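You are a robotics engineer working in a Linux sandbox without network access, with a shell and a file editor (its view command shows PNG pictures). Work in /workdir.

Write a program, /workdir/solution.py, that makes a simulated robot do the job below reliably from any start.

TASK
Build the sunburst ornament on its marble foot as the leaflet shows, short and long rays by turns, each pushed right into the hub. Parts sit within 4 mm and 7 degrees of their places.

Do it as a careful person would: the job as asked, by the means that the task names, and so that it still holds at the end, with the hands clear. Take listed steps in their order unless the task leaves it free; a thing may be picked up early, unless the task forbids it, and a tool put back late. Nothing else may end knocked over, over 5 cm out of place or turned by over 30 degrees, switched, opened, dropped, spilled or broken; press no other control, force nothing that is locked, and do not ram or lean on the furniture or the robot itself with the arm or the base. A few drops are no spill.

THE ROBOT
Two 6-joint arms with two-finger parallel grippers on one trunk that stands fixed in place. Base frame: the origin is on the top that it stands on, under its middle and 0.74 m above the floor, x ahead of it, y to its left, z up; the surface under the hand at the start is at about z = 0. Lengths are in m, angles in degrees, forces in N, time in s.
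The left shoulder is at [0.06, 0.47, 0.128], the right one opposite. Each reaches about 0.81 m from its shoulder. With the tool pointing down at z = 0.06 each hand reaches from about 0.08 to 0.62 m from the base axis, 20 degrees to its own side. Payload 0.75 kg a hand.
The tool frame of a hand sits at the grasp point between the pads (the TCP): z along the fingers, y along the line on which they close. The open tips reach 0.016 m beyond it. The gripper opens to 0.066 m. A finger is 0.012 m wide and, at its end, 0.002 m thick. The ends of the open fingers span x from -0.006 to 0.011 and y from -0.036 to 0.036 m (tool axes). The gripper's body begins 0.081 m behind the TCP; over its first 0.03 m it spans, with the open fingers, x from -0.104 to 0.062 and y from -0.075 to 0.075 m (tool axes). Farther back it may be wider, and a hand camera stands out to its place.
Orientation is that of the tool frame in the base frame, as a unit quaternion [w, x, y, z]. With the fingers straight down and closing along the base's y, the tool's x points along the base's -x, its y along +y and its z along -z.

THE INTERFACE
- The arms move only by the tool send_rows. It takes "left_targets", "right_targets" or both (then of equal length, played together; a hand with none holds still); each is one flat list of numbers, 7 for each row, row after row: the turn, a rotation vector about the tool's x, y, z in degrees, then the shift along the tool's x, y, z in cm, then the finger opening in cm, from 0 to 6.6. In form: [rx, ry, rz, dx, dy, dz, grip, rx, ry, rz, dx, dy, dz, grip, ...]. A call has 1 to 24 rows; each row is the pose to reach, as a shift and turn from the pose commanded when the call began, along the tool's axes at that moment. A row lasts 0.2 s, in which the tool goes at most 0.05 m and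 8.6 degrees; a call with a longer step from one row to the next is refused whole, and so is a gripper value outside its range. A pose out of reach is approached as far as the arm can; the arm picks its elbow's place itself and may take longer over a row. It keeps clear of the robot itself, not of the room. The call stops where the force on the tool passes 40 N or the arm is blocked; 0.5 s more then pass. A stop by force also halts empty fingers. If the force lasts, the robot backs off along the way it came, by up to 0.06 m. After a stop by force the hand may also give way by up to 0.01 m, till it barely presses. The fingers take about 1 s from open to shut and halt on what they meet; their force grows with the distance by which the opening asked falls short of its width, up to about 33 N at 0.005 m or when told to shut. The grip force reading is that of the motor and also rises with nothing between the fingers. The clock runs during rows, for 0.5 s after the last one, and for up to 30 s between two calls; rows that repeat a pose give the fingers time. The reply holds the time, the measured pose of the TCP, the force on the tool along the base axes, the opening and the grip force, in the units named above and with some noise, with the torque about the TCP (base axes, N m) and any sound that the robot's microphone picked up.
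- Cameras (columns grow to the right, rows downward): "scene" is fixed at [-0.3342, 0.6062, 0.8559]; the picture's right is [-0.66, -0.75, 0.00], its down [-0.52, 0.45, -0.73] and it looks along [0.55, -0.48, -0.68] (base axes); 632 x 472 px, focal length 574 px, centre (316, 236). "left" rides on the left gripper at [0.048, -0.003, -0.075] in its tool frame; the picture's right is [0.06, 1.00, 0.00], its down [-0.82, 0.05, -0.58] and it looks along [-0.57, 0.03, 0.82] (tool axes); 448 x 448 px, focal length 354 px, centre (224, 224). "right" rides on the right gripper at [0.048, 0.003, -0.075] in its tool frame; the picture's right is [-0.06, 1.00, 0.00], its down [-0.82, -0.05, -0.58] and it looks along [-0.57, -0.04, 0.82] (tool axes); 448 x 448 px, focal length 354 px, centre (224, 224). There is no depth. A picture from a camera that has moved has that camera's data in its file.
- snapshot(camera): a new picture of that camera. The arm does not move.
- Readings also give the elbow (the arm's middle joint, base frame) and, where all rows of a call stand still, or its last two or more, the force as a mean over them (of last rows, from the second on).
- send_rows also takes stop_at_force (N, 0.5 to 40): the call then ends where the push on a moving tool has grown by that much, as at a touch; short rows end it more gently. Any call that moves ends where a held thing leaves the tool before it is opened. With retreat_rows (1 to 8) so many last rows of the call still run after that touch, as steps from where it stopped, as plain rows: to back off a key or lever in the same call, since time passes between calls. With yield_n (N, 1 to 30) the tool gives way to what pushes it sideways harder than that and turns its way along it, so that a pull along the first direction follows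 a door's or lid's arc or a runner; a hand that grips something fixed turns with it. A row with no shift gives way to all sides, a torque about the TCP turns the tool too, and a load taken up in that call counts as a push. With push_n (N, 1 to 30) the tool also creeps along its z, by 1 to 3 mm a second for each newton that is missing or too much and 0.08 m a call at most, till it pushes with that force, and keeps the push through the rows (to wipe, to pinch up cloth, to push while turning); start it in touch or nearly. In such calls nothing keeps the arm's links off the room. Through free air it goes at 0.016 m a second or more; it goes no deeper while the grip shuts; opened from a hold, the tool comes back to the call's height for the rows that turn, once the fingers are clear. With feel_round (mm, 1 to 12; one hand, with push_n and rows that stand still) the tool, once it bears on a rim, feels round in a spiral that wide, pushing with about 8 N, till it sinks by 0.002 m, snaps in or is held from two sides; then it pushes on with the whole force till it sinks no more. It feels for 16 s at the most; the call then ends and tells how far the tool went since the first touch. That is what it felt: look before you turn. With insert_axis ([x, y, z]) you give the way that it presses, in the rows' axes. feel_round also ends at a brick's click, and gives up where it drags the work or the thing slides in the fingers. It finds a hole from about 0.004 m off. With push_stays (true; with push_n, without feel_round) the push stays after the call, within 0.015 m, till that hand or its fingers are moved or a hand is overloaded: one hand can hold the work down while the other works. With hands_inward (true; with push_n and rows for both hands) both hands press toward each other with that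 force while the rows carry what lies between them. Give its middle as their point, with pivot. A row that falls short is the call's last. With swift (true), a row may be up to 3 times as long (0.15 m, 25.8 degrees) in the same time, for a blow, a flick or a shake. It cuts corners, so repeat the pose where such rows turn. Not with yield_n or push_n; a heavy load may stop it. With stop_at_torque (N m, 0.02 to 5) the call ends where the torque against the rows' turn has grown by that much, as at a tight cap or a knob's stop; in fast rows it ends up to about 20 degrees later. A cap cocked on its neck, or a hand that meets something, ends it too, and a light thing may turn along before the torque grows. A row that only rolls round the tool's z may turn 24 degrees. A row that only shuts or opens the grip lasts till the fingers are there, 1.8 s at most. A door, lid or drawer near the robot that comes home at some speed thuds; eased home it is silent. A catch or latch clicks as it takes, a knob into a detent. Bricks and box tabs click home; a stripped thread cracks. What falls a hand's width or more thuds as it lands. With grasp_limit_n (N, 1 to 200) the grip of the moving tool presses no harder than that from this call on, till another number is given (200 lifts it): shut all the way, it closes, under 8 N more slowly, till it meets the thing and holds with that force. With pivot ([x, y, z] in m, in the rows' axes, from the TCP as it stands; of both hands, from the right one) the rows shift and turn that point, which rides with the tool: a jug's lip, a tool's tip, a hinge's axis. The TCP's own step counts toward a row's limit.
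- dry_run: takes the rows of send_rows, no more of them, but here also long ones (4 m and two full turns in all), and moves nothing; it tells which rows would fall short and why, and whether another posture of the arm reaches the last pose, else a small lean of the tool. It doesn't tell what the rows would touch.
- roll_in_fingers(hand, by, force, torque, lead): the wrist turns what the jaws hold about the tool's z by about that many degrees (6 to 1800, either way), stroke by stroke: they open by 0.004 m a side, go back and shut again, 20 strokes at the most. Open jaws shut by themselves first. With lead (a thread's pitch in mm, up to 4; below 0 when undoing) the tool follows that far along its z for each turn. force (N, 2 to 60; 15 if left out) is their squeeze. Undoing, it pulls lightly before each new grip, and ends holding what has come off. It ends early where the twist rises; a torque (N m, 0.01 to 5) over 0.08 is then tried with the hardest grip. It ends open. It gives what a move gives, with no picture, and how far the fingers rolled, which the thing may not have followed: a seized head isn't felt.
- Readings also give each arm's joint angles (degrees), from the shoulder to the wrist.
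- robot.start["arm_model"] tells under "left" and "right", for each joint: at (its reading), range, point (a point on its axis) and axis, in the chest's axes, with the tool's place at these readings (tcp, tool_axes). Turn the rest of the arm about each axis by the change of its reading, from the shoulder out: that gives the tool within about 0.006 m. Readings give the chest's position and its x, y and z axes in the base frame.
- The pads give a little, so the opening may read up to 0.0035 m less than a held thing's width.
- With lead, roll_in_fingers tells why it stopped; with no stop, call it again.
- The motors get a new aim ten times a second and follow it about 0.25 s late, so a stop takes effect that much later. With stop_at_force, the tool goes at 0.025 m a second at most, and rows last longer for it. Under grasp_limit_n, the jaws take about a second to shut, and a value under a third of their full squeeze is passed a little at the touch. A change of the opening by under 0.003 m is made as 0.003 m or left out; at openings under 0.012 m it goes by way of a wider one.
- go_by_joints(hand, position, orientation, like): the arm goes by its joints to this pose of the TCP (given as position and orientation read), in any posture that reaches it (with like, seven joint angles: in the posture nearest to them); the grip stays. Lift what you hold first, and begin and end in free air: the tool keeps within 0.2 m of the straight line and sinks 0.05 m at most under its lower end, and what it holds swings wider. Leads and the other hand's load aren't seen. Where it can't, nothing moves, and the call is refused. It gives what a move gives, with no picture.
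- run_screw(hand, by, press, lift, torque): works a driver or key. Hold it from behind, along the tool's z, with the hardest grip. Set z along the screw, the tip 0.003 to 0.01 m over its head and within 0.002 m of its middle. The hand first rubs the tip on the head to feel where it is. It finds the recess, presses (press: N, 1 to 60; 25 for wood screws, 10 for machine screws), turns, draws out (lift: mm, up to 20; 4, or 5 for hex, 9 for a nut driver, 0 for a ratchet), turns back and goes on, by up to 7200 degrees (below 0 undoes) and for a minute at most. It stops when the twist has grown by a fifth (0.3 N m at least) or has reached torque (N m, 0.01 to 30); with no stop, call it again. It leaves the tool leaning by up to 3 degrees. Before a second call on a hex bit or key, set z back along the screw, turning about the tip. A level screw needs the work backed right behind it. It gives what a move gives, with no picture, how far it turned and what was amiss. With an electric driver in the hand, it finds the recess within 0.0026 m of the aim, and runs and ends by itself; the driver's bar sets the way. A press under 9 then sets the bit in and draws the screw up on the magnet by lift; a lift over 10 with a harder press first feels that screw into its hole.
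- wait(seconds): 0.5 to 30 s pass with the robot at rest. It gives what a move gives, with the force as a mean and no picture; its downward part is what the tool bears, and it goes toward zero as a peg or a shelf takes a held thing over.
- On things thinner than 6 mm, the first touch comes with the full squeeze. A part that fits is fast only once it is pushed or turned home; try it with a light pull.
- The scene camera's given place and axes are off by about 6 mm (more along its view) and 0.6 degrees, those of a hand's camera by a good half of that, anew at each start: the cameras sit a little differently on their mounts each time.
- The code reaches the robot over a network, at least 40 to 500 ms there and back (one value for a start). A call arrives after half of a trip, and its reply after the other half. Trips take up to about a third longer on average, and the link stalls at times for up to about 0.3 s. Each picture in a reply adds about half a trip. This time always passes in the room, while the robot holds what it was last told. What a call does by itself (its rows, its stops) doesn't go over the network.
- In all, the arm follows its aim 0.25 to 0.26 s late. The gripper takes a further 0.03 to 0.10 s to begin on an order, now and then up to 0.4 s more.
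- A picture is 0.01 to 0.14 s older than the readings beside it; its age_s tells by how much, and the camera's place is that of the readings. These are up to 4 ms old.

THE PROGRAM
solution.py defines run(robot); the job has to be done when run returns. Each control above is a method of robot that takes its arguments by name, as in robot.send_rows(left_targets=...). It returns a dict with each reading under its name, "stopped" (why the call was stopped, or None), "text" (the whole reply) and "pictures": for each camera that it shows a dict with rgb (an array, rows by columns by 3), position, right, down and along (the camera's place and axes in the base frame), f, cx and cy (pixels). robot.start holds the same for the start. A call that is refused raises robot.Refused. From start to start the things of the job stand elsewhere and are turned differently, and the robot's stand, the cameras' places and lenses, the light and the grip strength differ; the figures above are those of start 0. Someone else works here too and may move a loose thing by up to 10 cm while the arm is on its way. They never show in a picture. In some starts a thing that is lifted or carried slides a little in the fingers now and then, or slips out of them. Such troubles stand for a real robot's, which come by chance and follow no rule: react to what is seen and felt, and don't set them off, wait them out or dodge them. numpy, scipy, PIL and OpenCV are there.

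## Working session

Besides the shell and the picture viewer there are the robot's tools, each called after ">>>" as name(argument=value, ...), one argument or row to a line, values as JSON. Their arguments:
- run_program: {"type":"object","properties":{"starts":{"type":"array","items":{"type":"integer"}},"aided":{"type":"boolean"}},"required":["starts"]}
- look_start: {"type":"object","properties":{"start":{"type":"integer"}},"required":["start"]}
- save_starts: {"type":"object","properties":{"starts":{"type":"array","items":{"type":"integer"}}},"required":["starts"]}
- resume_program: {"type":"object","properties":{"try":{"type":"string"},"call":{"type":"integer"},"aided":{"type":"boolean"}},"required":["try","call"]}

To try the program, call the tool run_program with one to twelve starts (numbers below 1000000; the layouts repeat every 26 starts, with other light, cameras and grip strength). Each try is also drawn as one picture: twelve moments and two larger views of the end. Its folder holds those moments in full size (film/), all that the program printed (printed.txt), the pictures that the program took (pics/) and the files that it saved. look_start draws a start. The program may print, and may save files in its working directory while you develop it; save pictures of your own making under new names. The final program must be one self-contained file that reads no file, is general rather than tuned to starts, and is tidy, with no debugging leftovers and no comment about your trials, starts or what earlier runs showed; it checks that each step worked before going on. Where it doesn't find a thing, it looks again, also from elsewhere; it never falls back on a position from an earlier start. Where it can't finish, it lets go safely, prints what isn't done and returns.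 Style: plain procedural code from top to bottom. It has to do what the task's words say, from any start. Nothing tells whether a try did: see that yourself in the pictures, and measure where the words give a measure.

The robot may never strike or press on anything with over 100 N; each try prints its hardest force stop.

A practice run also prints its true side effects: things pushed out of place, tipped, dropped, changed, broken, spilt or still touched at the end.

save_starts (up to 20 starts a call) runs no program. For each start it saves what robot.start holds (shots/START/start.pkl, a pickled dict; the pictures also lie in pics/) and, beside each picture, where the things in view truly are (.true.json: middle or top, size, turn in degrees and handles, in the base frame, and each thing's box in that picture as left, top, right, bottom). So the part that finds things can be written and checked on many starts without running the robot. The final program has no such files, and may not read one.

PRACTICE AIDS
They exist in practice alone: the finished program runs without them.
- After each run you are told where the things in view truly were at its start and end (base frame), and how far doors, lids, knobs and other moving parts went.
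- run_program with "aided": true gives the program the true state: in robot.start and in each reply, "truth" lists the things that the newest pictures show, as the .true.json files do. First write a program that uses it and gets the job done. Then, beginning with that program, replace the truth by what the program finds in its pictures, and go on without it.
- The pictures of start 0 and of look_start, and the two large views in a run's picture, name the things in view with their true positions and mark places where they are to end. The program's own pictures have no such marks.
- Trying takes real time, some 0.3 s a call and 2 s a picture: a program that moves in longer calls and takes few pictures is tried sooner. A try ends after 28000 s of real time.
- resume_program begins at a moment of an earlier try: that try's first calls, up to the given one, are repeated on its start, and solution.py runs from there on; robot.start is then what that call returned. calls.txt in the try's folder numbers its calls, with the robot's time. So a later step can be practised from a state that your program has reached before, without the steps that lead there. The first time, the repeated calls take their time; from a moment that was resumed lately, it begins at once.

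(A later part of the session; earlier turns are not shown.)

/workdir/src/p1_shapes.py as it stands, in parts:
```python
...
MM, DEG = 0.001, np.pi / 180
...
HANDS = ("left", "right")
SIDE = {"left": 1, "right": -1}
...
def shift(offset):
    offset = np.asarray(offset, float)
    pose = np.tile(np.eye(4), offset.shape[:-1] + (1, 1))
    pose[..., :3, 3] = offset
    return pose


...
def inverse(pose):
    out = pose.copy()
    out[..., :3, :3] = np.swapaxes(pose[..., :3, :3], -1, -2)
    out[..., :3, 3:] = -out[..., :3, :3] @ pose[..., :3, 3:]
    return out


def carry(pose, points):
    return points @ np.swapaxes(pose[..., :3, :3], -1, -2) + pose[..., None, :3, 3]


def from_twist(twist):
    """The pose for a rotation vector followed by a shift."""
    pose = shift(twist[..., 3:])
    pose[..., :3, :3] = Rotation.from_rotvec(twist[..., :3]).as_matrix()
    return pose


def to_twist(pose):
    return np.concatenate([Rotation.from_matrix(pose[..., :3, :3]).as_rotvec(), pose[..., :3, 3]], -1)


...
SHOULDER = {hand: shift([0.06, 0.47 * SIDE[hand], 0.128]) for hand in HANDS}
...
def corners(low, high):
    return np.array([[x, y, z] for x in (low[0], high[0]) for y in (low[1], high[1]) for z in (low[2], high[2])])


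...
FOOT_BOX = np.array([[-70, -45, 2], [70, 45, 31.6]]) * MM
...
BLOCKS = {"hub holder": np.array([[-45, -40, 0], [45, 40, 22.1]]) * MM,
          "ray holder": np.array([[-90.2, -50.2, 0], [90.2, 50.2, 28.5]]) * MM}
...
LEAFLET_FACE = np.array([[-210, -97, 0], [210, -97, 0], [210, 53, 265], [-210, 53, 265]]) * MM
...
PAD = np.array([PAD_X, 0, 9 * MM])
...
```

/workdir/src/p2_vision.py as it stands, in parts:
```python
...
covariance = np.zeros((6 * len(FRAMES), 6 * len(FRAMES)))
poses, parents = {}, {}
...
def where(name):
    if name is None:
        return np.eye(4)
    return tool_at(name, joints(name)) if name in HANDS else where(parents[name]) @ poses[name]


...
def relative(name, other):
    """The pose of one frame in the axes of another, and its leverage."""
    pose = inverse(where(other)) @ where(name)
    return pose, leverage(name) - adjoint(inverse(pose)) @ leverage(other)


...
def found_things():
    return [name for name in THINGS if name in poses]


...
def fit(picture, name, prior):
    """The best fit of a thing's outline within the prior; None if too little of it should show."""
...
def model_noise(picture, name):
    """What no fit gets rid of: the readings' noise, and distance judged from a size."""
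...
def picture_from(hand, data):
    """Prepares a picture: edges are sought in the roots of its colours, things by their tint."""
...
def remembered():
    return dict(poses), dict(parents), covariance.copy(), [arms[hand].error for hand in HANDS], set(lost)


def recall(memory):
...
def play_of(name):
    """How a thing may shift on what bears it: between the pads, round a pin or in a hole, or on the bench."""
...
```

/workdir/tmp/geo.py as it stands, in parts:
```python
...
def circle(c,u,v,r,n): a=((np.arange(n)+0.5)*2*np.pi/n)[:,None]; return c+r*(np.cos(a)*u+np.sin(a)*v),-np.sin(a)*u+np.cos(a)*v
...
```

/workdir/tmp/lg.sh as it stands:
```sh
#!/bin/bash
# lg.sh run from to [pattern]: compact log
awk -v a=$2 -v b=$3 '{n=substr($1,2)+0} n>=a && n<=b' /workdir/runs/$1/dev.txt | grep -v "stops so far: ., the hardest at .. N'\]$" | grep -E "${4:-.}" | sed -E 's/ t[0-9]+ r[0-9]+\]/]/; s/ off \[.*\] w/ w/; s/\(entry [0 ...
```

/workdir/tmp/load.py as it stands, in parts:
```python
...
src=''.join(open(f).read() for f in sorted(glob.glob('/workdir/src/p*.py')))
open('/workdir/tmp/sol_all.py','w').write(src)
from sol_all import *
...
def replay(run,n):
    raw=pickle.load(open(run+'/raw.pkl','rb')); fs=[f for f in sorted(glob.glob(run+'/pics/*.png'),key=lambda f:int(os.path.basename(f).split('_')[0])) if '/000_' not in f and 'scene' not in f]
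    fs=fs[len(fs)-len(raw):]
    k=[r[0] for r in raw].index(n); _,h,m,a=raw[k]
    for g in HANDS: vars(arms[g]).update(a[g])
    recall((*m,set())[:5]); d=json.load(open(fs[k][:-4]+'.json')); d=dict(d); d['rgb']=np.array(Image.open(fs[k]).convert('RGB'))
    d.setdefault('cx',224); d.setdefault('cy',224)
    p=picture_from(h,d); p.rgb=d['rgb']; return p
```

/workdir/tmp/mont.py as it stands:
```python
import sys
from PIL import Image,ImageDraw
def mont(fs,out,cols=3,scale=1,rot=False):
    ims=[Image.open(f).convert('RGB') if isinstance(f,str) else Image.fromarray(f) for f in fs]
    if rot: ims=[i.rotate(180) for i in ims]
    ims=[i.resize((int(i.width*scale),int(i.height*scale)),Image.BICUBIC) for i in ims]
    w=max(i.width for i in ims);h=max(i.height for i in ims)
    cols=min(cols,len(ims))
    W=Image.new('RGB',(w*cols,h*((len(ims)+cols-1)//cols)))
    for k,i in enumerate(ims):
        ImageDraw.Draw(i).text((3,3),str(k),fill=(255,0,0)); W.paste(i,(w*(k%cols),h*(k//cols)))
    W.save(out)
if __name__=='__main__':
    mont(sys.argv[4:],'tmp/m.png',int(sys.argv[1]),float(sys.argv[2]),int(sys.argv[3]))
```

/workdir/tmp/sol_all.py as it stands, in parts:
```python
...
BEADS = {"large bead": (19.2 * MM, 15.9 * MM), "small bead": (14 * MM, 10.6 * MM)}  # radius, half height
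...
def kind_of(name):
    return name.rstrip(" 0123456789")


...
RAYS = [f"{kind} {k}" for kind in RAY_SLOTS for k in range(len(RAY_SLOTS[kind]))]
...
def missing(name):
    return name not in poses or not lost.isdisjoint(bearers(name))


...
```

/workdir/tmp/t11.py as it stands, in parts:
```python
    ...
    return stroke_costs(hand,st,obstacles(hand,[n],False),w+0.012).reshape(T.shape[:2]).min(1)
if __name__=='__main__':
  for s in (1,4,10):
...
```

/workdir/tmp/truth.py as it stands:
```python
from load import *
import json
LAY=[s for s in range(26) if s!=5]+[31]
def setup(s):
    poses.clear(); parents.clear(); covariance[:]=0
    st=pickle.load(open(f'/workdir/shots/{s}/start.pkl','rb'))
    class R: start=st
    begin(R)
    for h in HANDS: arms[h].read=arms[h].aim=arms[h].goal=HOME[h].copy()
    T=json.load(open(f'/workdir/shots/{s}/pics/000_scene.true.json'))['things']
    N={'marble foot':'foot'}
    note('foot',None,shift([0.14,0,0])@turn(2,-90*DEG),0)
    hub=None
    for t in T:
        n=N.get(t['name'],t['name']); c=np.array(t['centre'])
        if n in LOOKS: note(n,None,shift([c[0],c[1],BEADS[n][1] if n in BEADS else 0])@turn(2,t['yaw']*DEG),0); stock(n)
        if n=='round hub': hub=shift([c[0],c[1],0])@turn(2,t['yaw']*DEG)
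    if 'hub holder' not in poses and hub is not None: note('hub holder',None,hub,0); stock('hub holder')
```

View /workdir/start0/pics/000_scene.png

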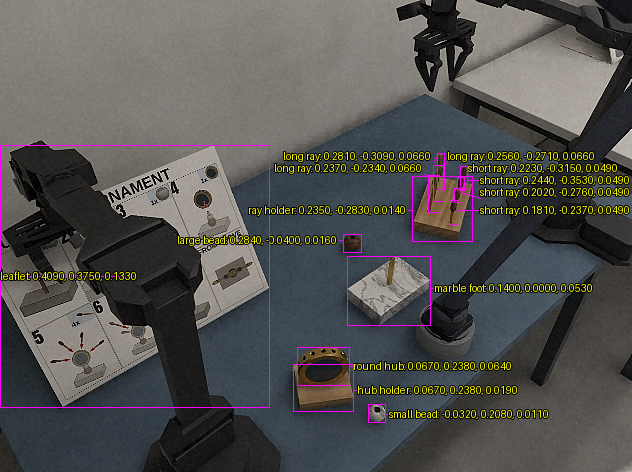

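```bash
cd /workdir && ls runs/019_start24 | grep -v '^o\|^ck' ; W=210 tmp/lg.sh 019_start24 318 372
```

```text
calls.txt
dev.txt
film
film.png
log.pkl
pics
printed.txt
raw.pkl
solution.py
[318] grip right 26 -> 25.6 mm 0.1 N
[320] pic 320 right hub:0.56/0 hub:0.63/0 hub:0.57/0 sr0:0.75/15 sr2:0.45/0 sr3:0.57/7 lr2:0.61/2 lr2:0.60/2 lr2:0.60/1
[321] pic 321 left foot:0.86/3 hub:0.74/5 hub:0.75/0 sr0:0.72/6 sr1:0.72/1 sr3:0.78/1 lr2:0.81/2
[321] seen [-0.54 0.3 -0.42] tilt 3.6 +-0.21
[321] FITTED long ray 2 hub [-0.54 0.3 -0.42] True hub [ 1.23 0.17 126.15] rot [ 0.08 2.06 -1.49]
[321] CHECKPOINT fitted long ray 2
[321] PICK long ray 0 left
[322] grip left 31 -> 30.2 mm 0.1 N
[327] go close_on left [-65. 39. 60. -42. 52. 63.] cost 2.6 best 2.6 of 82
[328] pic 328 left lr0:0.75/11 lr0:0.77/1 lr1:0.82/0
[332] creep 4 calls; miss [-0.29 0.1 0.55] rot [ 0.09 0.13 -0.04]
[333] pic 333 left lr0:0.52/2 lr0:0.70/3 lr0:0.53/1 lr1:0.85/9
[334] grip left 0 -> 11.5 mm 22.7 N
[336] pic 336 left lr0:0.70/4 lr0:0.67/2 lr1:0.85/0
[336] in hand pad [ 0.35 -0.24 101.23] lean -54 roll -0 w 11.5
[336] INSERT long ray 0 left
[338] mouth [ 2.21 0.85 41.53] tilt 0.1 +-2.27 F [6.2, -8.3, -4.6] w 11.5
[338] go insert left [ -53. -12. 151. -130. 72. 157.] cost 3.0 best 3.0 of 15
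[342] grip right 66 -> 65.5 mm 0.1 N
[342] go move_to_view right [ 73. 32. 46. 11. 101. -84.] cost 3.3 best 3.3 of 109
[343] pic 343 right foot:0.86/9 hub:0.78/2 sr0:0.62/4 sr2:0.77/1 sr3:0.73/1 lr0:0.69/10 lr0:0.62/2
[344] pic 344 left lr0:0.60/1 lr0:0.64/1 lr0:0.65/0
[344] seen [ 8.71 -1.51 42.62] tilt 4.6 +-0.31
[345] mouth [ 1.47 -0.77 25.84] tilt 0.3 +-0.31 F [-4.0, 8.1, 1.4] w 11.5
[346] mouth [-0.34 0.6 25.55] tilt 0.1 +-0.31 F [-3.9, 8.0, 0.9] w 11.5
[347] mouth [-0.01 -0.09 25.39] tilt 0.2 +-0.31 F [-3.9, 6.5, 2.1] w 11.5
[347] creep 3 calls; miss [-0.3 -0.09 -0.24] rot [0.12 0.17 0.25]
[348] pic 348 right foot:0.93/3 hub:0.79/4 sr0:0.61/7 sr2:0.77/1 sr3:0.75/2 lr0:0.38/8 lr0:0.66/0 lr0:0.70/0
[349] pic 349 left lr0:0.49/1 lr0:0.64/3 lr0:0.56/1
[349] seen [-10.07 2.03 26.02] tilt 6.6 +-2.55
[351] go move_to_view right [ 56. 44. 50. 57. 104. -132.] cost 4.5 best 4.5 of 101
[352] pic 352 right hub:0.49/2 hub:0.60/1 hub:0.58/0 sr0:0.62/5 sr2:0.63/9 sr3:0.82/1 lr0:0.66/22 lr0:0.75/3 lr0:0.74/0
[353] pic 353 left lr0:0.59/0 lr0:0.65/3 lr0:0.59/0
[353] seen [ 1.7 -0.14 26.36] tilt 1.4 +-0.46
[354] mouth [ 0.72 1.08 25.1 ] tilt 0.2 +-0.45 F [-4.0, 8.0, 1.8] w 11.5
[355] mouth [-0.21 -0.62 24.97] tilt 0.3 +-0.45 F [-5.3, 6.6, 1.3] w 11.5
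[356] mouth [ 2.21 1.44 26.06] tilt 0.6 +-0.46 F [-2.2, 5.7, 3.0] w 11.5
[357] mouth [-1.04 0.24 24.63] tilt 0.2 +-0.45 F [-4.2, 7.6, 2.2] w 11.5
[357] creep 4 calls; miss [ 0.98 0.05 -0.57] rot [-0.16 0.19 0.02]
[358] pic 358 right hub:0.54/1 hub:0.59/0 hub:0.58/0 sr0:0.66/4 sr2:0.66/4 sr3:0.82/1 lr0:0.68/0 lr0:0.72/1 lr0:0.71/0
[359] pic 359 left lr0:0.54/0 lr0:0.67/3 lr0:0.57/0
[359] seen [-10.06 2.17 24.55] tilt 6.3 +-2.40
[361] go move_to_view right [ 69. 31. 44. 21. 109. -22.] cost 6.9 best 6.9 of 80
[362] pic 362 right foot:0.71/0 foot:0.73/0 hub:0.48/4 hub:0.58/2 hub:0.58/1 sr0:0.77/1 sr2:0.66/2 sr3:0.57/0 lr0:0.61/18 lr0:0.63/2 lr0:0.59/1
[363] pic 363 left lr0:0.53/0 lr0:0.62/2 lr0:0.54/2
[363] seen [10.76 -1.57 23.85] tilt 5.2 +-3.44
[365] go move_to_view right [ 54. 44. 49. 57. 104. -130.] cost 8.4 best 8.4 of 92
[366] pic 366 right hub:0.48/3 hub:0.53/2 hub:0.57/1 sr0:0.70/1 sr2:0.71/2 sr3:0.84/5 lr0:0.68/11 lr0:0.68/2 lr0:0.65/0
[367] pic 367 left lr0:0.57/3 lr0:0.67/3 lr0:0.58/0
[367] seen [-7.55 3.19 24.45] tilt 5.7 +-2.47
[367] TROUBLE Failed("the long ray can't be lined up") lost set()
[367] CHECKPOINT recovered
[367] INSERT long ray 0 left
[369] mouth [ 1.98 1.07 42.49] tilt 0.3 +-2.52 F [5.0, -8.0, -4.8] w 11.5
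[369] go insert left [ -53. -11. 152. -131. 73. 158.] cost 2.9 best 2.9 of 16
[371] go move_to_view right [ 70. 22. 63. 19. 83. -130.] cost 2.9 best 2.9 of 113
[372] pic 372 right foot:0.88/1 hub:0.77/2 hub:0.80/0 sr0:0.65/5 sr2:0.66/2 sr3:0.79/1 lr0:0.73/13 lr0:0.76/3
```

```bash
cd /workdir && python3 tmp/mont.py 2 0.8 0 runs/019_start24/o0343.jpg runs/019_start24/o0344.jpg runs/019_start24/o0348.jpg runs/019_start24/o0349.jpg
```

```text
(no output)
```

View /workdir/tmp/m.png

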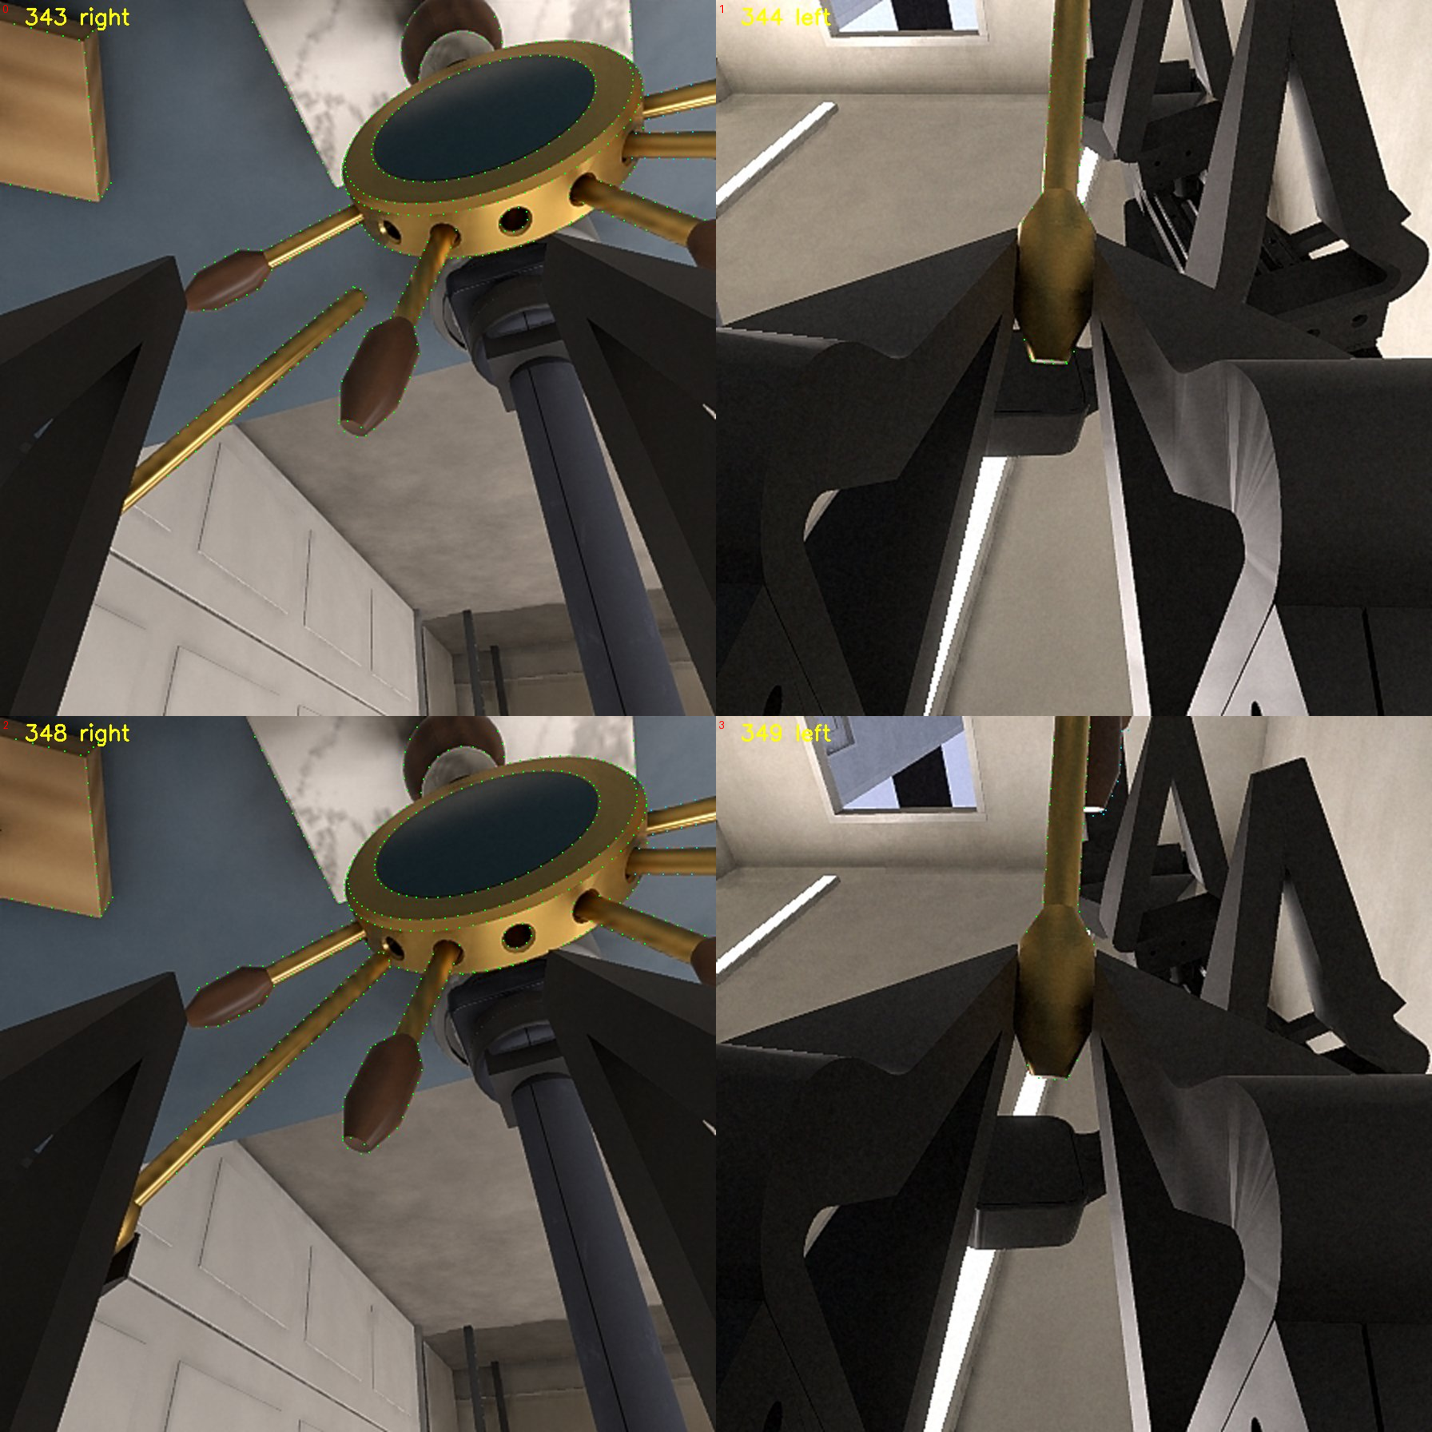

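```bash
cd /workdir && grep -n "PICK\|TROUBLE\|FITTED\|in hand" runs/019_start3/dev.txt | cut -c1-150; W=210 tmp/lg.sh 019_start3 128 185 "seen|pic|go |creep|TROUBLE"
```

```text
32:[29 t51 r91] PICK large bead left
37:[33 t63 r104] TROUBLE Failed('the large bead is not where it was') lost {'large bead'}
42:[38 t71 r118] PICK large bead right
51:[48 t88 r137]   in hand pad [ 0.08  0.23 -0.93] lean 24 roll 1 w 37.6
81:[73 t122 r192] FITTED large bead foot [-0.62 -0.19  0.05] True hub [ 0.02 -0.07 62.25] rot [-0.09  0.54 -0.13]
83:[73 t122 r194] PICK small bead left
91:[82 t139 r212]   in hand pad [-1.05 -0.28 -0.22] lean -31 roll 0 w 26.6
123:[109 t174 r271] FITTED small bead foot [-0.14  0.23  0.32] True hub [ 0.03 -0.14 62.12] rot [-0.15  0.43 -0.12]
125:[109 t174 r272] PICK hub left
140:[129 t210 r316]   in hand pad [-0.    1.09 11.93] lean 65 roll -0 w 17.6
163:[151 t242 r375] TROUBLE Failed("the hub can't be lined up") lost set()
184:[170 t267 r426] TROUBLE Failed("the hub can't be lined up") lost set()
205:[190 t299 r481] TROUBLE Failed("the hub can't be lined up") lost set()
229:[214 t344 r554] TROUBLE Failed("the hub can't be lined up") lost set()
[129] pic 129 left hub:0.18/6 hub:0.20/3 hub:0.27/5
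[131] go insert left [ -75. 5. 117. -113. 15. -59.] cost 1.9 best 1.9 of 1
[133] go move_to_view right [ 44. 30. 93. 61. 105. -31.] cost 2.8 best 2.8 of 75
[134] pic 134 right foot:0.77/5 hub:0.11/6 hub:0.11/3 hub:0.28/6
[135] pic 135 left hub:0.19/5 hub:0.18/3 hub:0.25/7 sr2:0.42/0 lr0:0.46/1
[135] seen [-2.24 -5.27 35.18] tilt 1.0 +-3.56
[137] go move_to_view right [ 62. -25. 147. 90. 33. 2.] cost 5.0 best 5.0 of 38
[138] pic 138 right foot:0.65/4 foot:0.67/0 foot:0.68/0 hub:0.13/1 hub:0.36/18 hub:0.49/6
[139] pic 139 left hub:0.15/5 hub:0.17/5 hub:0.25/3 lr0:0.51/0
[139] seen [-1.28 -4.74 35.66] tilt 1.0 +-3.56
[141] go move_to_view right [ 47. 37. 79. 65. 105. 118.] cost 5.5 best 5.5 of 54
[142] pic 142 right foot:0.73/1 foot:0.74/0 hub:0.10/2 hub:0.10/1 hub:0.42/5 sr0:0.63/3 sr1:0.59/3 sr2:0.58/5
[143] pic 143 left hub:0.18/4 hub:0.21/4 hub:0.22/5 sr2:0.43/0 sr3:0.27/0 lr0:0.56/1
[143] seen [-0.71 -4.34 35.81] tilt 0.9 +-3.56
[145] go move_to_view right [ 45. 36. 92. 72. 100. 151.] cost 7.1 best 7.1 of 29
[146] pic 146 right hub:0.08/1 hub:0.11/5 hub:0.35/9 sr0:0.64/3
[147] pic 147 left hub:0.17/6 hub:0.16/6 hub:0.31/3 sr2:0.46/0 sr3:0.25/0 lr0:0.54/1
[147] seen [-0.73 -4.03 35.68] tilt 1.0 +-3.56
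[150] go move_to_view right [ 43. 23. 102. 45. 88. -43.] cost 1.4 best 1.4 of 22
[151] pic 151 right foot:0.63/4 foot:0.69/1 foot:0.70/0 
[151] TROUBLE Failed("the hub can't be lined up") lost set()
[153] go insert left [ -75. 5. 117. -113. 15. -59.] cost 1.4 best 1.4 of 1
[155] go move_to_view right [ 42. 22. 108. 67. 95. -36.] cost 2.9 best 2.9 of 54
[156] pic 156 right foot:0.77/10 foot:0.82/1 hub:0.12/4 hub:0.12/3 hub:0.28/5
[157] pic 157 left hub:0.17/5 hub:0.21/5 hub:0.19/8 sr2:0.49/1 sr3:0.23/0 lr0:0.54/1
[157] seen [-2.37 -3.95 35.78] tilt 0.9 +-3.68
[159] go move_to_view right [ 47. 47. 79. 77. 115. 99.] cost 4.3 best 4.3 of 55
[160] pic 160 right foot:0.71/0 foot:0.71/0 hub:0.10/4 hub:0.10/1 hub:0.11/7 sr0:0.63/2 sr1:0.58/5
[161] pic 161 left hub:0.17/9 hub:0.18/5 hub:0.21/5 sr2:0.40/1 sr3:0.29/0 lr0:0.55/1
[161] seen [-2.89 -3.88 36.12] tilt 0.9 +-3.68
[164] go move_to_view right [ 72. -21. 133. 31. 31. 19.] cost 5.2 best 5.2 of 25
[165] pic 165 right foot:0.76/1 foot:0.76/0 hub:0.15/5 hub:0.17/5 hub:0.35/5
[166] pic 166 left hub:0.15/6 hub:0.18/4 hub:0.27/6 sr3:0.27/0 lr0:0.45/0
[166] seen [-3.61 -3.99 37.21] tilt 0.8 +-3.68
[168] go move_to_view right [ 69. -22. 142. 47. 19. -56.] cost 7.4 best 7.4 of 47
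[169] pic 169 right foot:0.73/1 foot:0.75/1 <discover hub holder 0.00> hub:0.35/6 hub:0.38/7 hub:0.38/4
[170] pic 170 left hub:0.19/8 hub:0.17/4 hub:0.21/5 sr2:0.40/0 sr3:0.27/0 lr0:0.45/1
[170] seen [-3.59 -3.88 37.66] tilt 0.7 +-3.68
[170] TROUBLE Failed("the hub can't be lined up") lost set()
[172] go insert left [ -75. 5. 117. -113. 15. -59.] cost 1.4 best 1.4 of 1
[174] go move_to_view right [ 69. -17. 132. 27. 27. -75.] cost 2.7 best 2.7 of 64
[175] pic 175 right foot:0.74/11 foot:0.83/0 hub:0.25/8 hub:0.24/6 hub:0.35/6
[176] pic 176 left hub:0.17/3 hub:0.18/2 hub:0.24/3 lr0:0.50/1
[176] seen [-4.25 -4.45 38.14] tilt 0.7 +-3.80
[179] go move_to_view right [ 45. 31. 95. 68. 94. 161.] cost 4.4 best 4.4 of 70
[180] pic 180 right hub:0.08/0 hub:0.11/18 hub:0.33/9
[181] pic 181 left hub:0.17/3 hub:0.19/9 hub:0.27/5 sr2:0.49/0 sr3:0.18/0 lr0:0.48/0
[181] seen [-4.01 -4.44 38.99] tilt 0.7 +-3.79
[183] go move_to_view right [ 48. 35. 78. 60. 102. 148.] cost 6.1 best 6.1 of 36
[184] pic 184 right foot:0.75/4 foot:0.75/0 hub:0.10/2 hub:0.10/1 hub:0.35/8 sr0:0.63/4 sr1:0.65/5 sr2:0.56/0 sr3:0.42/0
[185] pic 185 left hub:0.12/5 hub:0.19/5 hub:0.30/3 sr2:0.59/0 sr3:0.28/0 lr0:0.49/1
[185] seen [-4.05 -4.31 39.18] tilt 0.6 +-3.79
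```

```bash
cd /workdir && W=210 tmp/lg.sh 019_start3 109 130; ls runs/019_start3/o01[12]*; python3 tmp/mont.py 3 0.55 0 $(ls runs/019_start3/o01[12]* | tail -4) runs/019_start3/o0134.jpg runs/019_start3/o0138.jpg
```

```text
[109] pic 109 right foot:0.74/5 foot:0.75/1 
[109] seen [-0.14 0.23 0.32] tilt 0.9 +-0.19
[109] FITTED small bead foot [-0.14 0.23 0.32] True hub [ 0.03 -0.14 62.12] rot [-0.15 0.43 -0.12]
[109] CHECKPOINT fitted small bead
[109] PICK hub left
[110] grip left 36 -> 35.6 mm 0.0 N
[112] go close_on left [-11. -4. 156. -79. 73. 151.] cost 3.7 best 3.7 of 209
[113] pic 113 left foot:0.57/1 hub:0.38/21 hub:0.42/9 hub:0.42/5 lr0:0.53/1 lr1:0.46/1 lr2:0.51/1
[113] CONFIRM hub
[117] grip left 66 -> 65.6 mm 0.0 N
[117] go move_to_view left [-58. -21. 118. -16. 76. -83.] cost 2.2 best 2.2 of 148
[118] pic 118 left hub:0.44/1 hub:0.44/0 hub:0.44/0
[119] grip left 36 -> 35.6 mm 0.0 N
[121] go close_on left [-12. -6. 154. -73. 71. -35.] cost 3.6 best 3.6 of 208
[122] pic 122 left hub:0.47/2 hub:0.50/1 hub:0.49/0
[125] creep 3 calls; miss [-0.03 -0.74 -0.57] rot [ 0.14 -0.05 0.01]
[126] pic 126 left hub:0.56/2 hub:0.55/0 hub:0.55/0
[127] grip left 0 -> 17.6 mm 26.4 N
[129] pic 129 left hub:0.18/6 hub:0.20/3 hub:0.27/5
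[129] in hand pad [-0. 1.09 11.93] lean 65 roll -0 w 17.6
[129] INSERT hub left
runs/019_start3/o0113.jpg
runs/019_start3/o0118.jpg
runs/019_start3/o0122.jpg
runs/019_start3/o0126.jpg
runs/019_start3/o0129.jpg
```

View /workdir/tmp/m.png

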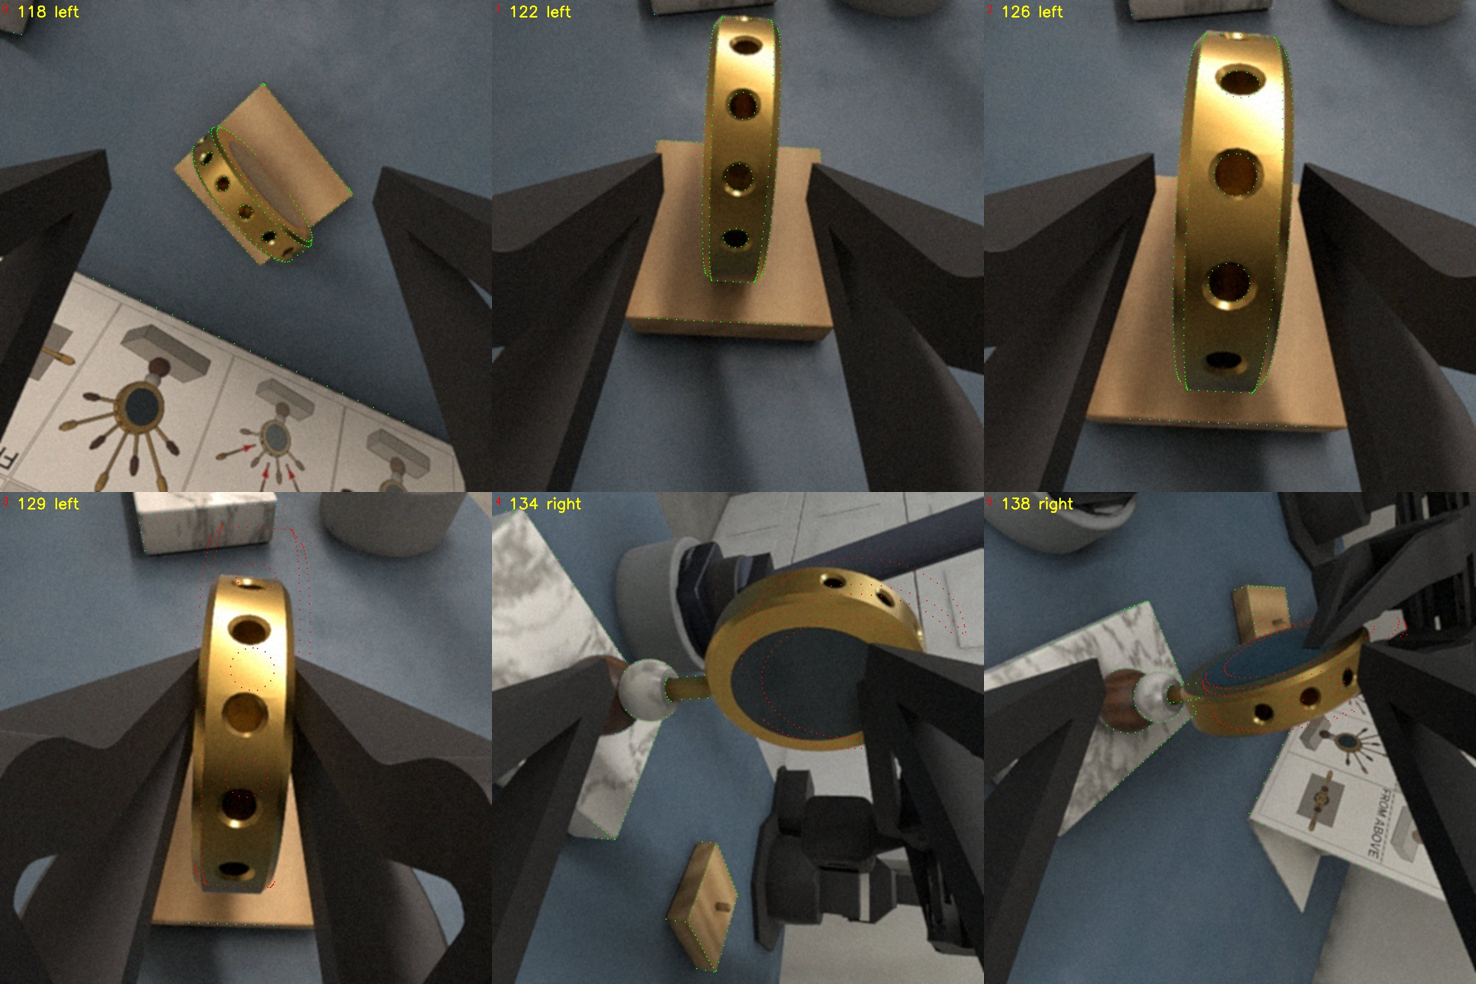

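```bash
cd /workdir/tmp && cat > t20.py <<'E'
from load import *
run='/workdir/runs/019_start3'
for n in (129,134,135,138,142,146):
    p=replay(run,n); T0=poses['hub'].copy(); mem=remembered(); res=[]
    g=inverse(where('left'))[:3,:3]@-Z
    t=time.time()
    for dx in range(-16,17,8):
      for dz in range(-16,17,8):
        recall(mem); poses['hub']=shift([dx*MM,0,dz*MM])@T0
        rows=relative('hub',p.hand+' camera')[1]
        f=fit(p,'hub',rows@covariance@rows.T+model_noise(p,'hub')+4*play_of('hub'))
        if f:
            T=poses['hub']@from_twist(f.twist); d=T@inverse(T0)
            res.append((round(f.support,2),((carry(d,PAD[None])[0]-PAD)*1000).round(1),(to_twist(d)[:3]/DEG).round(1)))
    res.sort(key=lambda r:-r[0]); print(n,p.hand,'down',g.round(2),f'{time.time()-t:.1f}s'); [print('   ',*r) for r in res[:3]]
E
python3 t20.py
```

```text
129 left down [-0.9  -0.01  0.43] 3.6s
    0.52 [-11.6  -1.    5.8] [0.4 0.3 0.9]
    0.52 [-11.6  -1.    5.8] [0.4 0.3 0.9]
    0.51 [-11.6  -1.    5.8] [0.4 0.3 0.9]
134 right down [-0.9  -0.01  0.43] 3.4s
    0.55 [-14.9   1.2   1.8] [-0.2 10.7  1.5]
    0.55 [-10.5  -1.7   7.1] [ 1.4 -5.9  1.1]
    0.54 [-11.6  -2.2   5.3] [1.4 6.  0.6]
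135 left down [-0.9  -0.01  0.43] 3.9s
    0.49 [-11.4  -1.    5.6] [0.6 0.4 1. ]
    0.49 [-11.4  -1.    5.6] [0.6 0.4 1. ]
    0.48 [-11.4  -1.    5.6] [0.5 0.4 1. ]
138 right down [-0.9  -0.01  0.43] 3.3s
    0.48 [-12.2  -1.6   6.4] [0.  1.5 1. ]
    0.48 [-12.   -1.6   6.5] [-0.   1.4  1. ]
    0.47 [-12.1  -1.6   6.4] [0.1 1.  1.1]
142 right down [-0.9  -0.01  0.43] 3.0s
    0.49 [-13.2  -0.6   3.3] [ 2.4 12.7  0. ]
    0.49 [-12.1  -0.5   4.8] [2.3 4.4 0.6]
    0.48 [-12.4  -0.3   4.5] [2.5 6.6 0.2]
146 right down [-0.9  -0.01  0.43] 2.7s
    0.51 [-11.4   0.9   4.8] [ 2.7  6.2 -2.5]
    0.51 [-10.8   0.9   5.9] [ 2.3  0.3 -2.9]
    0.49 [-10.6   0.7   6.5] [ 2.5 -3.  -2.3]
```

```bash
cd /workdir/tmp && cat > t21.py <<'E'
import re,glob,numpy as np,collections
for f in sorted(glob.glob('/workdir/runs/019_*/dev.txt')):
    d=collections.defaultdict(list)
    for l in open(f):
        if ' pic ' not in l or int(l[1:].split()[0])<30: continue
        best={}
        for n,s in re.findall(r'(\w+):([0-9.]+)/',l): best[n]=max(best.get(n,0),float(s))
        for n,s in best.items(): d[n.rstrip('0123')].append(s)
    print(f.split('/')[-2][4:].ljust(8),' '.join(f"{k}:{np.percentile(d[k],10):.2f}/{np.median(d[k]):.2f}" for k in ('foot','hub','sr','lr','largebead','smallbead','rH','hubH') if d[k]))
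E
python3 t21.py
```

```text
start1   foot:0.72/0.83 hub:0.53/0.61 sr:0.48/0.66 lr:0.53/0.68 largebead:0.62/0.74 smallbead:0.59/0.76 rH:0.83/0.90 hubH:0.59/0.72
start12  foot:0.71/0.84 hub:0.55/0.64 sr:0.51/0.69 lr:0.54/0.70 largebead:0.63/0.72 smallbead:0.61/0.79 rH:0.70/0.88 hubH:0.71/0.77
start15  foot:0.72/0.80 hub:0.49/0.54 sr:0.42/0.58 lr:0.48/0.62 largebead:0.52/0.65 smallbead:0.48/0.64 rH:0.67/0.86 hubH:0.61/0.72
start16  foot:0.81/0.84 hub:0.59/0.61 largebead:0.66/0.77 smallbead:0.72/0.72 hubH:0.51/0.67
start17  foot:0.66/0.82 hub:0.46/0.58 sr:0.50/0.65 lr:0.47/0.63 largebead:0.49/0.65 smallbead:0.61/0.77 rH:0.64/0.85 hubH:0.67/0.74
start21  foot:0.76/0.80 hub:0.49/0.62 sr:0.29/0.56 lr:0.13/0.73 largebead:0.54/0.69 smallbead:0.61/0.72 rH:0.70/0.79 hubH:0.50/0.65
start23  foot:0.77/0.83 hub:0.58/0.65 sr:0.50/0.66 lr:0.59/0.74 largebead:0.64/0.76 smallbead:0.62/0.78 rH:0.82/0.89 hubH:0.72/0.80
start24  foot:0.82/0.87 hub:0.59/0.67 sr:0.58/0.71 lr:0.56/0.69 largebead:0.60/0.75 smallbead:0.57/0.81 rH:0.87/0.89 hubH:0.69/0.82
start3   foot:0.65/0.75 hub:0.22/0.30 sr:0.27/0.46 lr:0.46/0.53 largebead:0.54/0.62 smallbead:0.49/0.69 rH:0.62/0.71 hubH:0.48/0.68
start6   foot:0.75/0.81 hub:0.50/0.65 sr:0.46/0.64 lr:0.53/0.70 largebead:0.58/0.71 smallbead:0.53/0.71 rH:0.79/0.86 hubH:0.61/0.77
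start7   foot:0.78/0.85 hub:0.54/0.63 sr:0.53/0.70 lr:0.47/0.71 largebead:0.67/0.76 smallbead:0.62/0.77 rH:0.78/0.89 hubH:0.69/0.83
start9   foot:0.71/0.81 hub:0.53/0.63 sr:0.53/0.70 lr:0.56/0.71 largebead:0.55/0.71 smallbead:0.65/0.78 rH:0.77/0.89 hubH:0.63/0.80
```

```bash
cd /workdir/tmp && cat > t22.py <<'E'
from load import *
for s in (1,12,15,16,17,21,23,24,3,6,7,9):
    run=f'/workdir/runs/019_start{s}'; out=[]
    for h in HANDS:
        fs=sorted(glob.glob(f'{run}/pics/*_{h}.png'))[1:9]; g=[];b=[];m=[]
        for f in fs:
            rgb=np.array(Image.open(f).convert('RGB')); p=picture_from(h,dict(rgb=rgb,f=354,cx=224,cy=224)); g.append(p.grain)
            I=p.smooth.mean(2); d1=np.abs(I[:,2:]-I[:,:-2])[:,2:-2]; d3=np.abs(I[:,6:]-I[:,:-6]); k=d1>np.percentile(d1,99.7); b.append(np.median(d1[k]/(d3[k]+1e-6))); m.append(np.median(rgb))
        out.append(f"{h} grain {np.median(g):.1f} ({min(g):.1f}-{max(g):.1f}) sharp {np.median(b):.2f} lum {np.median(m):.0f}")
    print(s,*out,sep='  |  ')
E
python3 t22.py
```

```text
1  |  left grain 4.3 (3.6-4.8) sharp 0.74 lum 78  |  right grain 3.6 (3.3-3.7) sharp 0.68 lum 58
12  |  left grain 5.1 (4.9-5.5) sharp 0.75 lum 84  |  right grain 4.7 (4.3-5.0) sharp 0.85 lum 76
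15  |  left grain 3.0 (3.0-3.8) sharp 0.61 lum 92  |  right grain 3.2 (2.8-3.3) sharp 0.58 lum 86
16  |  left grain 3.0 (2.8-3.3) sharp 0.69 lum 78  |  right grain 4.7 (4.2-4.8) sharp 0.83 lum 81
17  |  left grain 5.0 (4.9-5.3) sharp 0.68 lum 76  |  right grain 4.3 (4.0-4.6) sharp 0.70 lum 68
21  |  left grain 5.4 (5.0-6.4) sharp 0.74 lum 85  |  right grain 3.0 (2.9-3.3) sharp 0.64 lum 69
23  |  left grain 5.4 (5.2-5.8) sharp 0.79 lum 97  |  right grain 3.3 (3.0-3.4) sharp 0.77 lum 84
24  |  left grain 5.0 (4.9-5.3) sharp 0.85 lum 81  |  right grain 3.4 (3.1-3.4) sharp 0.82 lum 76
3  |  left grain 5.7 (5.4-6.2) sharp 0.59 lum 90  |  right grain 5.4 (5.1-5.5) sharp 0.59 lum 66
6  |  left grain 3.9 (3.5-3.9) sharp 0.78 lum 90  |  right grain 5.4 (5.0-5.8) sharp 0.62 lum 68
7  |  left grain 4.2 (3.2-4.4) sharp 0.88 lum 82  |  right grain 3.4 (3.1-3.5) sharp 0.67 lum 74
9  |  left grain 4.7 (4.4-5.2) sharp 0.79 lum 85  |  right grain 3.3 (3.2-3.7) sharp 0.68 lum 82
```

```bash
cd /workdir/tmp && cat > t23.py <<'E'
from load import *
import collections
src=open('sol_all.py').read()
def variant(sig,gk=2.5,g0=1.5):
    def pf(hand,data):
        p=picture_from(hand,data)
        p.smooth=cv2.GaussianBlur(16*np.sqrt(data["rgb"].astype(np.float32)+10),(0,0),sig)
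        p.grain=g0+gk*np.median(np.linalg.norm(np.diff(p.smooth,axis=0),axis=2)); return p
    return pf
V={'.7':variant(.7),'.9':variant(.9),'1.1':variant(1.1),'.9 g.5':variant(.9,2.5,.5)}
r=np.random.default_rng(1)
for s in map(int,sys.argv[1:]):
    run=f'/workdir/runs/019_start{s}'; raw=pickle.load(open(run+'/raw.pkl','rb')); ns=[x[0] for x in raw][8:]
    if s==3: ns=[n for n in ns if n<128]
    R=collections.defaultdict(list)
    for n in r.choice(ns,min(len(ns),24),replace=False):
        p=replay(run,n); d=dict(rgb=p.rgb,f=p.focal,cx=224,cy=224); cam=where(p.hand+' camera'); ps={k:v(p.hand,d) for k,v in V.items()}
        for name in ['hub',*BEADS,*r.choice(RAYS,3,replace=False)]:
            if missing(name): continue
            rows=relative(name,p.hand+' camera')[1]; prior=rows@covariance@rows.T+model_noise(p,name)+2*play_of(name)
            f0=fit(p,name,prior)
            if f0 is None: continue
            kind=kind_of(name).split()[-1]; T0=poses[name].copy()
            if f0.support>0.35:
                for k in V: R[kind,k,'T'].append(fit(ps[k],name,prior).support)
            a=r.uniform(0,7); off=(cam[:3,:3]@[np.cos(a),np.sin(a),0])*0.03
            poses[name]=T0@shift(where(name)[:3,:3].T@off)
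            for k in V:
                f=fit(ps[k],name,prior)
                if f: R[kind,k,'F'].append(f.support)
            poses[name]=T0
    for kind in ('hub','ray','bead'):
        print(s,kind.ljust(4),len(R[kind,'.7','T']),' | '.join(f"{k}: T {np.percentile(R[kind,k,'T'],10):.2f}/{np.median(R[kind,k,'T']):.2f} F {np.median(R[kind,k,'F']):.2f}/{np.percentile(R[kind,k,'F'],90):.2f}" for k in V))
E
(python3 t23.py 3 15 > a.txt & python3 t23.py 24 12 > b.txt; wait; cat a.txt b.txt)
```

```text
3 hub  5 .7: T 0.41/0.45 F 0.09/0.12 | .9: T 0.39/0.41 F 0.09/0.12 | 1.1: T 0.39/0.42 F 0.09/0.11 | .9 g.5: T 0.42/0.43 F 0.09/0.12
3 ray  9 .7: T 0.40/0.54 F 0.19/0.30 | .9: T 0.41/0.58 F 0.21/0.31 | 1.1: T 0.43/0.62 F 0.18/0.29 | .9 g.5: T 0.42/0.60 F 0.21/0.34
3 bead 27 .7: T 0.53/0.62 F 0.11/0.20 | .9: T 0.53/0.63 F 0.10/0.24 | 1.1: T 0.52/0.63 F 0.10/0.22 | .9 g.5: T 0.55/0.64 F 0.11/0.23
15 hub  13 .7: T 0.48/0.52 F 0.05/0.13 | .9: T 0.48/0.52 F 0.05/0.15 | 1.1: T 0.47/0.51 F 0.05/0.13 | .9 g.5: T 0.49/0.53 F 0.07/0.14
15 ray  23 .7: T 0.49/0.61 F 0.08/0.47 | .9: T 0.49/0.60 F 0.08/0.48 | 1.1: T 0.46/0.60 F 0.09/0.51 | .9 g.5: T 0.47/0.62 F 0.10/0.48
15 bead 16 .7: T 0.56/0.66 F 0.12/0.21 | .9: T 0.51/0.63 F 0.12/0.21 | 1.1: T 0.54/0.62 F 0.11/0.21 | .9 g.5: T 0.55/0.65 F 0.14/0.23
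24 hub  12 .7: T 0.61/0.71 F 0.08/0.18 | .9: T 0.60/0.70 F 0.07/0.18 | 1.1: T 0.54/0.67 F 0.07/0.19 | .9 g.5: T 0.61/0.71 F 0.08/0.18
24 ray  27 .7: T 0.58/0.72 F 0.12/0.25 | .9: T 0.55/0.69 F 0.13/0.27 | 1.1: T 0.55/0.68 F 0.12/0.29 | .9 g.5: T 0.55/0.70 F 0.13/0.30
24 bead 21 .7: T 0.70/0.83 F 0.12/0.20 | .9: T 0.67/0.80 F 0.12/0.19 | 1.1: T 0.66/0.77 F 0.11/0.18 | .9 g.5: T 0.69/0.81 F 0.13/0.20
12 hub  11 .7: T 0.55/0.67 F 0.09/0.29 | .9: T 0.52/0.64 F 0.09/0.29 | 1.1: T 0.52/0.61 F 0.07/0.29 | .9 g.5: T 0.53/0.66 F 0.09/0.30
12 ray  24 .7: T 0.63/0.74 F 0.12/0.23 | .9: T 0.65/0.74 F 0.12/0.22 | 1.1: T 0.56/0.74 F 0.12/0.21 | .9 g.5: T 0.61/0.75 F 0.13/0.23
12 bead 17 .7: T 0.63/0.72 F 0.09/0.14 | .9: T 0.63/0.68 F 0.09/0.12 | 1.1: T 0.59/0.66 F 0.08/0.12 | .9 g.5: T 0.62/0.69 F 0.09/0.14
```

```bash
cd /workdir && W=230 tmp/lg.sh 019_start7 298 309; echo; W=230 tmp/lg.sh 019_start1 108 128 ; sed -n '304,308p' runs/019_start7/calls.txt | cut -c1-300; ls runs/019_start7/o03[01]*
```

```text
[298] grip right 31 -> 30.6 mm 0.0 N
[301] go close_on right [ 53. -20. 126. -19. 76. 96.] cost 1.3 best 1.3 of 705
[302] pic 302 right lr1:0.45/1 lr2:0.69/2 lr2:0.71/1 lr2:0.73/0
[303] creep 1 calls; miss [ 0.87 -0.6 -0.71] rot [ 0.25 0.29 -0.16]
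[304] pic 304 right lr1:0.49/1 lr2:0.73/1 lr2:0.74/0
[305] grip right 0 -> 11.6 mm 24.0 N
[306] REPLY stopped in row 5 (right hand): the held thing left the tool; the commanded pose is now the measured one ['stopped in row 5 (right hand): the held thing left the tool; the commanded pose is now the measured one']
[307] TROUBLE Failed('the right arm stopped: stopped in row 5 (right hand): the held thing left the tool; the commanded pose is now the measured one') lost set()
[308] grip right 30 -> 30.0 mm 0.0 N
[308] CHECKPOINT recovered
[308] SEARCH long ray 2

[108] pic 108 right foot:0.84/1 hub:0.55/1
[108] seen [ 0.9 -1.09 0.58] tilt 1.7 +-0.27
[108] FITTED small bead foot [ 0.9 -1.09 0.58] True hub [-0.04 0.12 62.33] rot [ 0.19 -0.21 -0.31]
[108] CHECKPOINT fitted small bead
[108] PICK hub right
[109] grip right 36 -> 36.1 mm 0.1 N
[113] go close_on right [ 67. 50. 61. 84. 40. -100.] cost 5.0 best 5.0 of 12
[114] pic 114 right hub:0.59/5 hub:0.63/1 hub:0.64/0
[117] creep 3 calls; miss [-0.2 -0.7 1.01] rot [ 0.1 -0.08 -0.19]
[118] pic 118 right hub:0.63/2 hub:0.65/1 hub:0.64/0
[119] grip right 0 -> 17.6 mm 33.3 N
[121] pic 121 right hub:0.67/0 hub:0.69/0 hub:0.50/0
[121] in hand pad [-1.04 -0.58 10.93] lean -70 roll -0 w 17.6
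[121] INSERT hub right
[123] REPLY stopped in row 2 (right hand): the force on the tool passed its limit at 40 N (the readings are from after the stop); the commanded pose is now the measured one ['stops so far: 1, the hardest at 40 N', 'stopped in row 
[124] TROUBLE Failed('the right arm stopped: stopped in row 2 (right hand): the force on the tool passed its limit at 40 N (the readings are from after the stop); the commanded pose is now the measured one') lost set()
[124] CHECKPOINT recovered
[124] INSERT hub right
[126] REPLY stopped in row 4 (right hand): the force on the tool passed its limit at 40 N (the readings are from after the stop); the commanded pose is now the measured one ['stops so far: 2, the hardest at 40 N', 'stopped in row 
[127] TROUBLE Failed('the right arm stopped: stopped in row 4 (right hand): the force on the tool passed its limit at 40 N (the readings are from after the stop); the commanded pose is now the measured one') lost set()
[127] CHECKPOINT recovered
[127] INSERT hub right
304 472.1 s snapshot
305 474.1 s send_rows
306 476.1 s send_rows
307 476.9 s go_by_joints
308 478.4 s send_rows
runs/019_start7/o0302.jpg
runs/019_start7/o0304.jpg
runs/019_start7/o0313.jpg
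runs/019_start7/o0317.jpg
```

```bash
cd /workdir/tmp && cat > top.py <<'E'
from truth import *
def top(S=0.75):
    im=np.full((int(620*S),int(900*S),3),255,np.uint8)
    def px(p): p=np.atleast_2d(p); return np.column_stack([(450-p[:,1]*1000)*S,(480-p[:,0]*1000)*S]).astype(np.int32)
    for h in HANDS:
        c=SHOULDER[h][:3,3]; cv2.circle(im,tuple(px(c)[0].tolist()),int(110*S),(150,150,150),1)
        a=-SIDE[h]*76.2*DEG; cv2.polylines(im,[px(np.array([c,c+0.8*np.array([np.cos(a),np.sin(a),0])]))],False,(200,200,200),1)
    cv2.circle(im,tuple(px(np.zeros(3))[0].tolist()),int(52*S),(0,0,0),-1)
    for n in found_things():
        T=where(n); k=kind_of(n)
        if k in BLOCKS or k=='foot': b=FOOT_BOX if k=='foot' else BLOCKS[k]; cv2.polylines(im,[px(carry(T,corners(*b)[[0,2,6,4]]))],True,(150,100,0),1)
        elif k=='leaflet': cv2.polylines(im,[px(carry(T,LEAFLET_FACE))],True,(0,0,0),1)
        elif k=='hub': cv2.polylines(im,[px(carry(T,corners([-.042,-.009,0],[.042,.009,0])[[0,2,6,4]]))],True,(255,160,0),2)
        elif k in BEADS: cv2.circle(im,tuple(px(T[:3,3])[0].tolist()),int(BEADS[k][0]*1000*S),(120,60,0) if 'large' in k else (0,0,255),-1)
        else: cv2.circle(im,tuple(px(T[:3,3])[0].tolist()),int(6*S),(255,0,0) if 'long' in k else (0,150,0),-1)
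    return im
if __name__=='__main__':
    ims=[]
    for s in map(int,sys.argv[1:]):
        setup(s); im=top(0.5); cv2.putText(im,str(s),(200,25),0,0.8,(255,0,0),2); ims.append(im)
    mont(ims,'m.png',4)
E
python3 top.py 0 25 14 22 16 2 4 11 8 19 20 13 18 31 1 21
```

```text
(no output)
```

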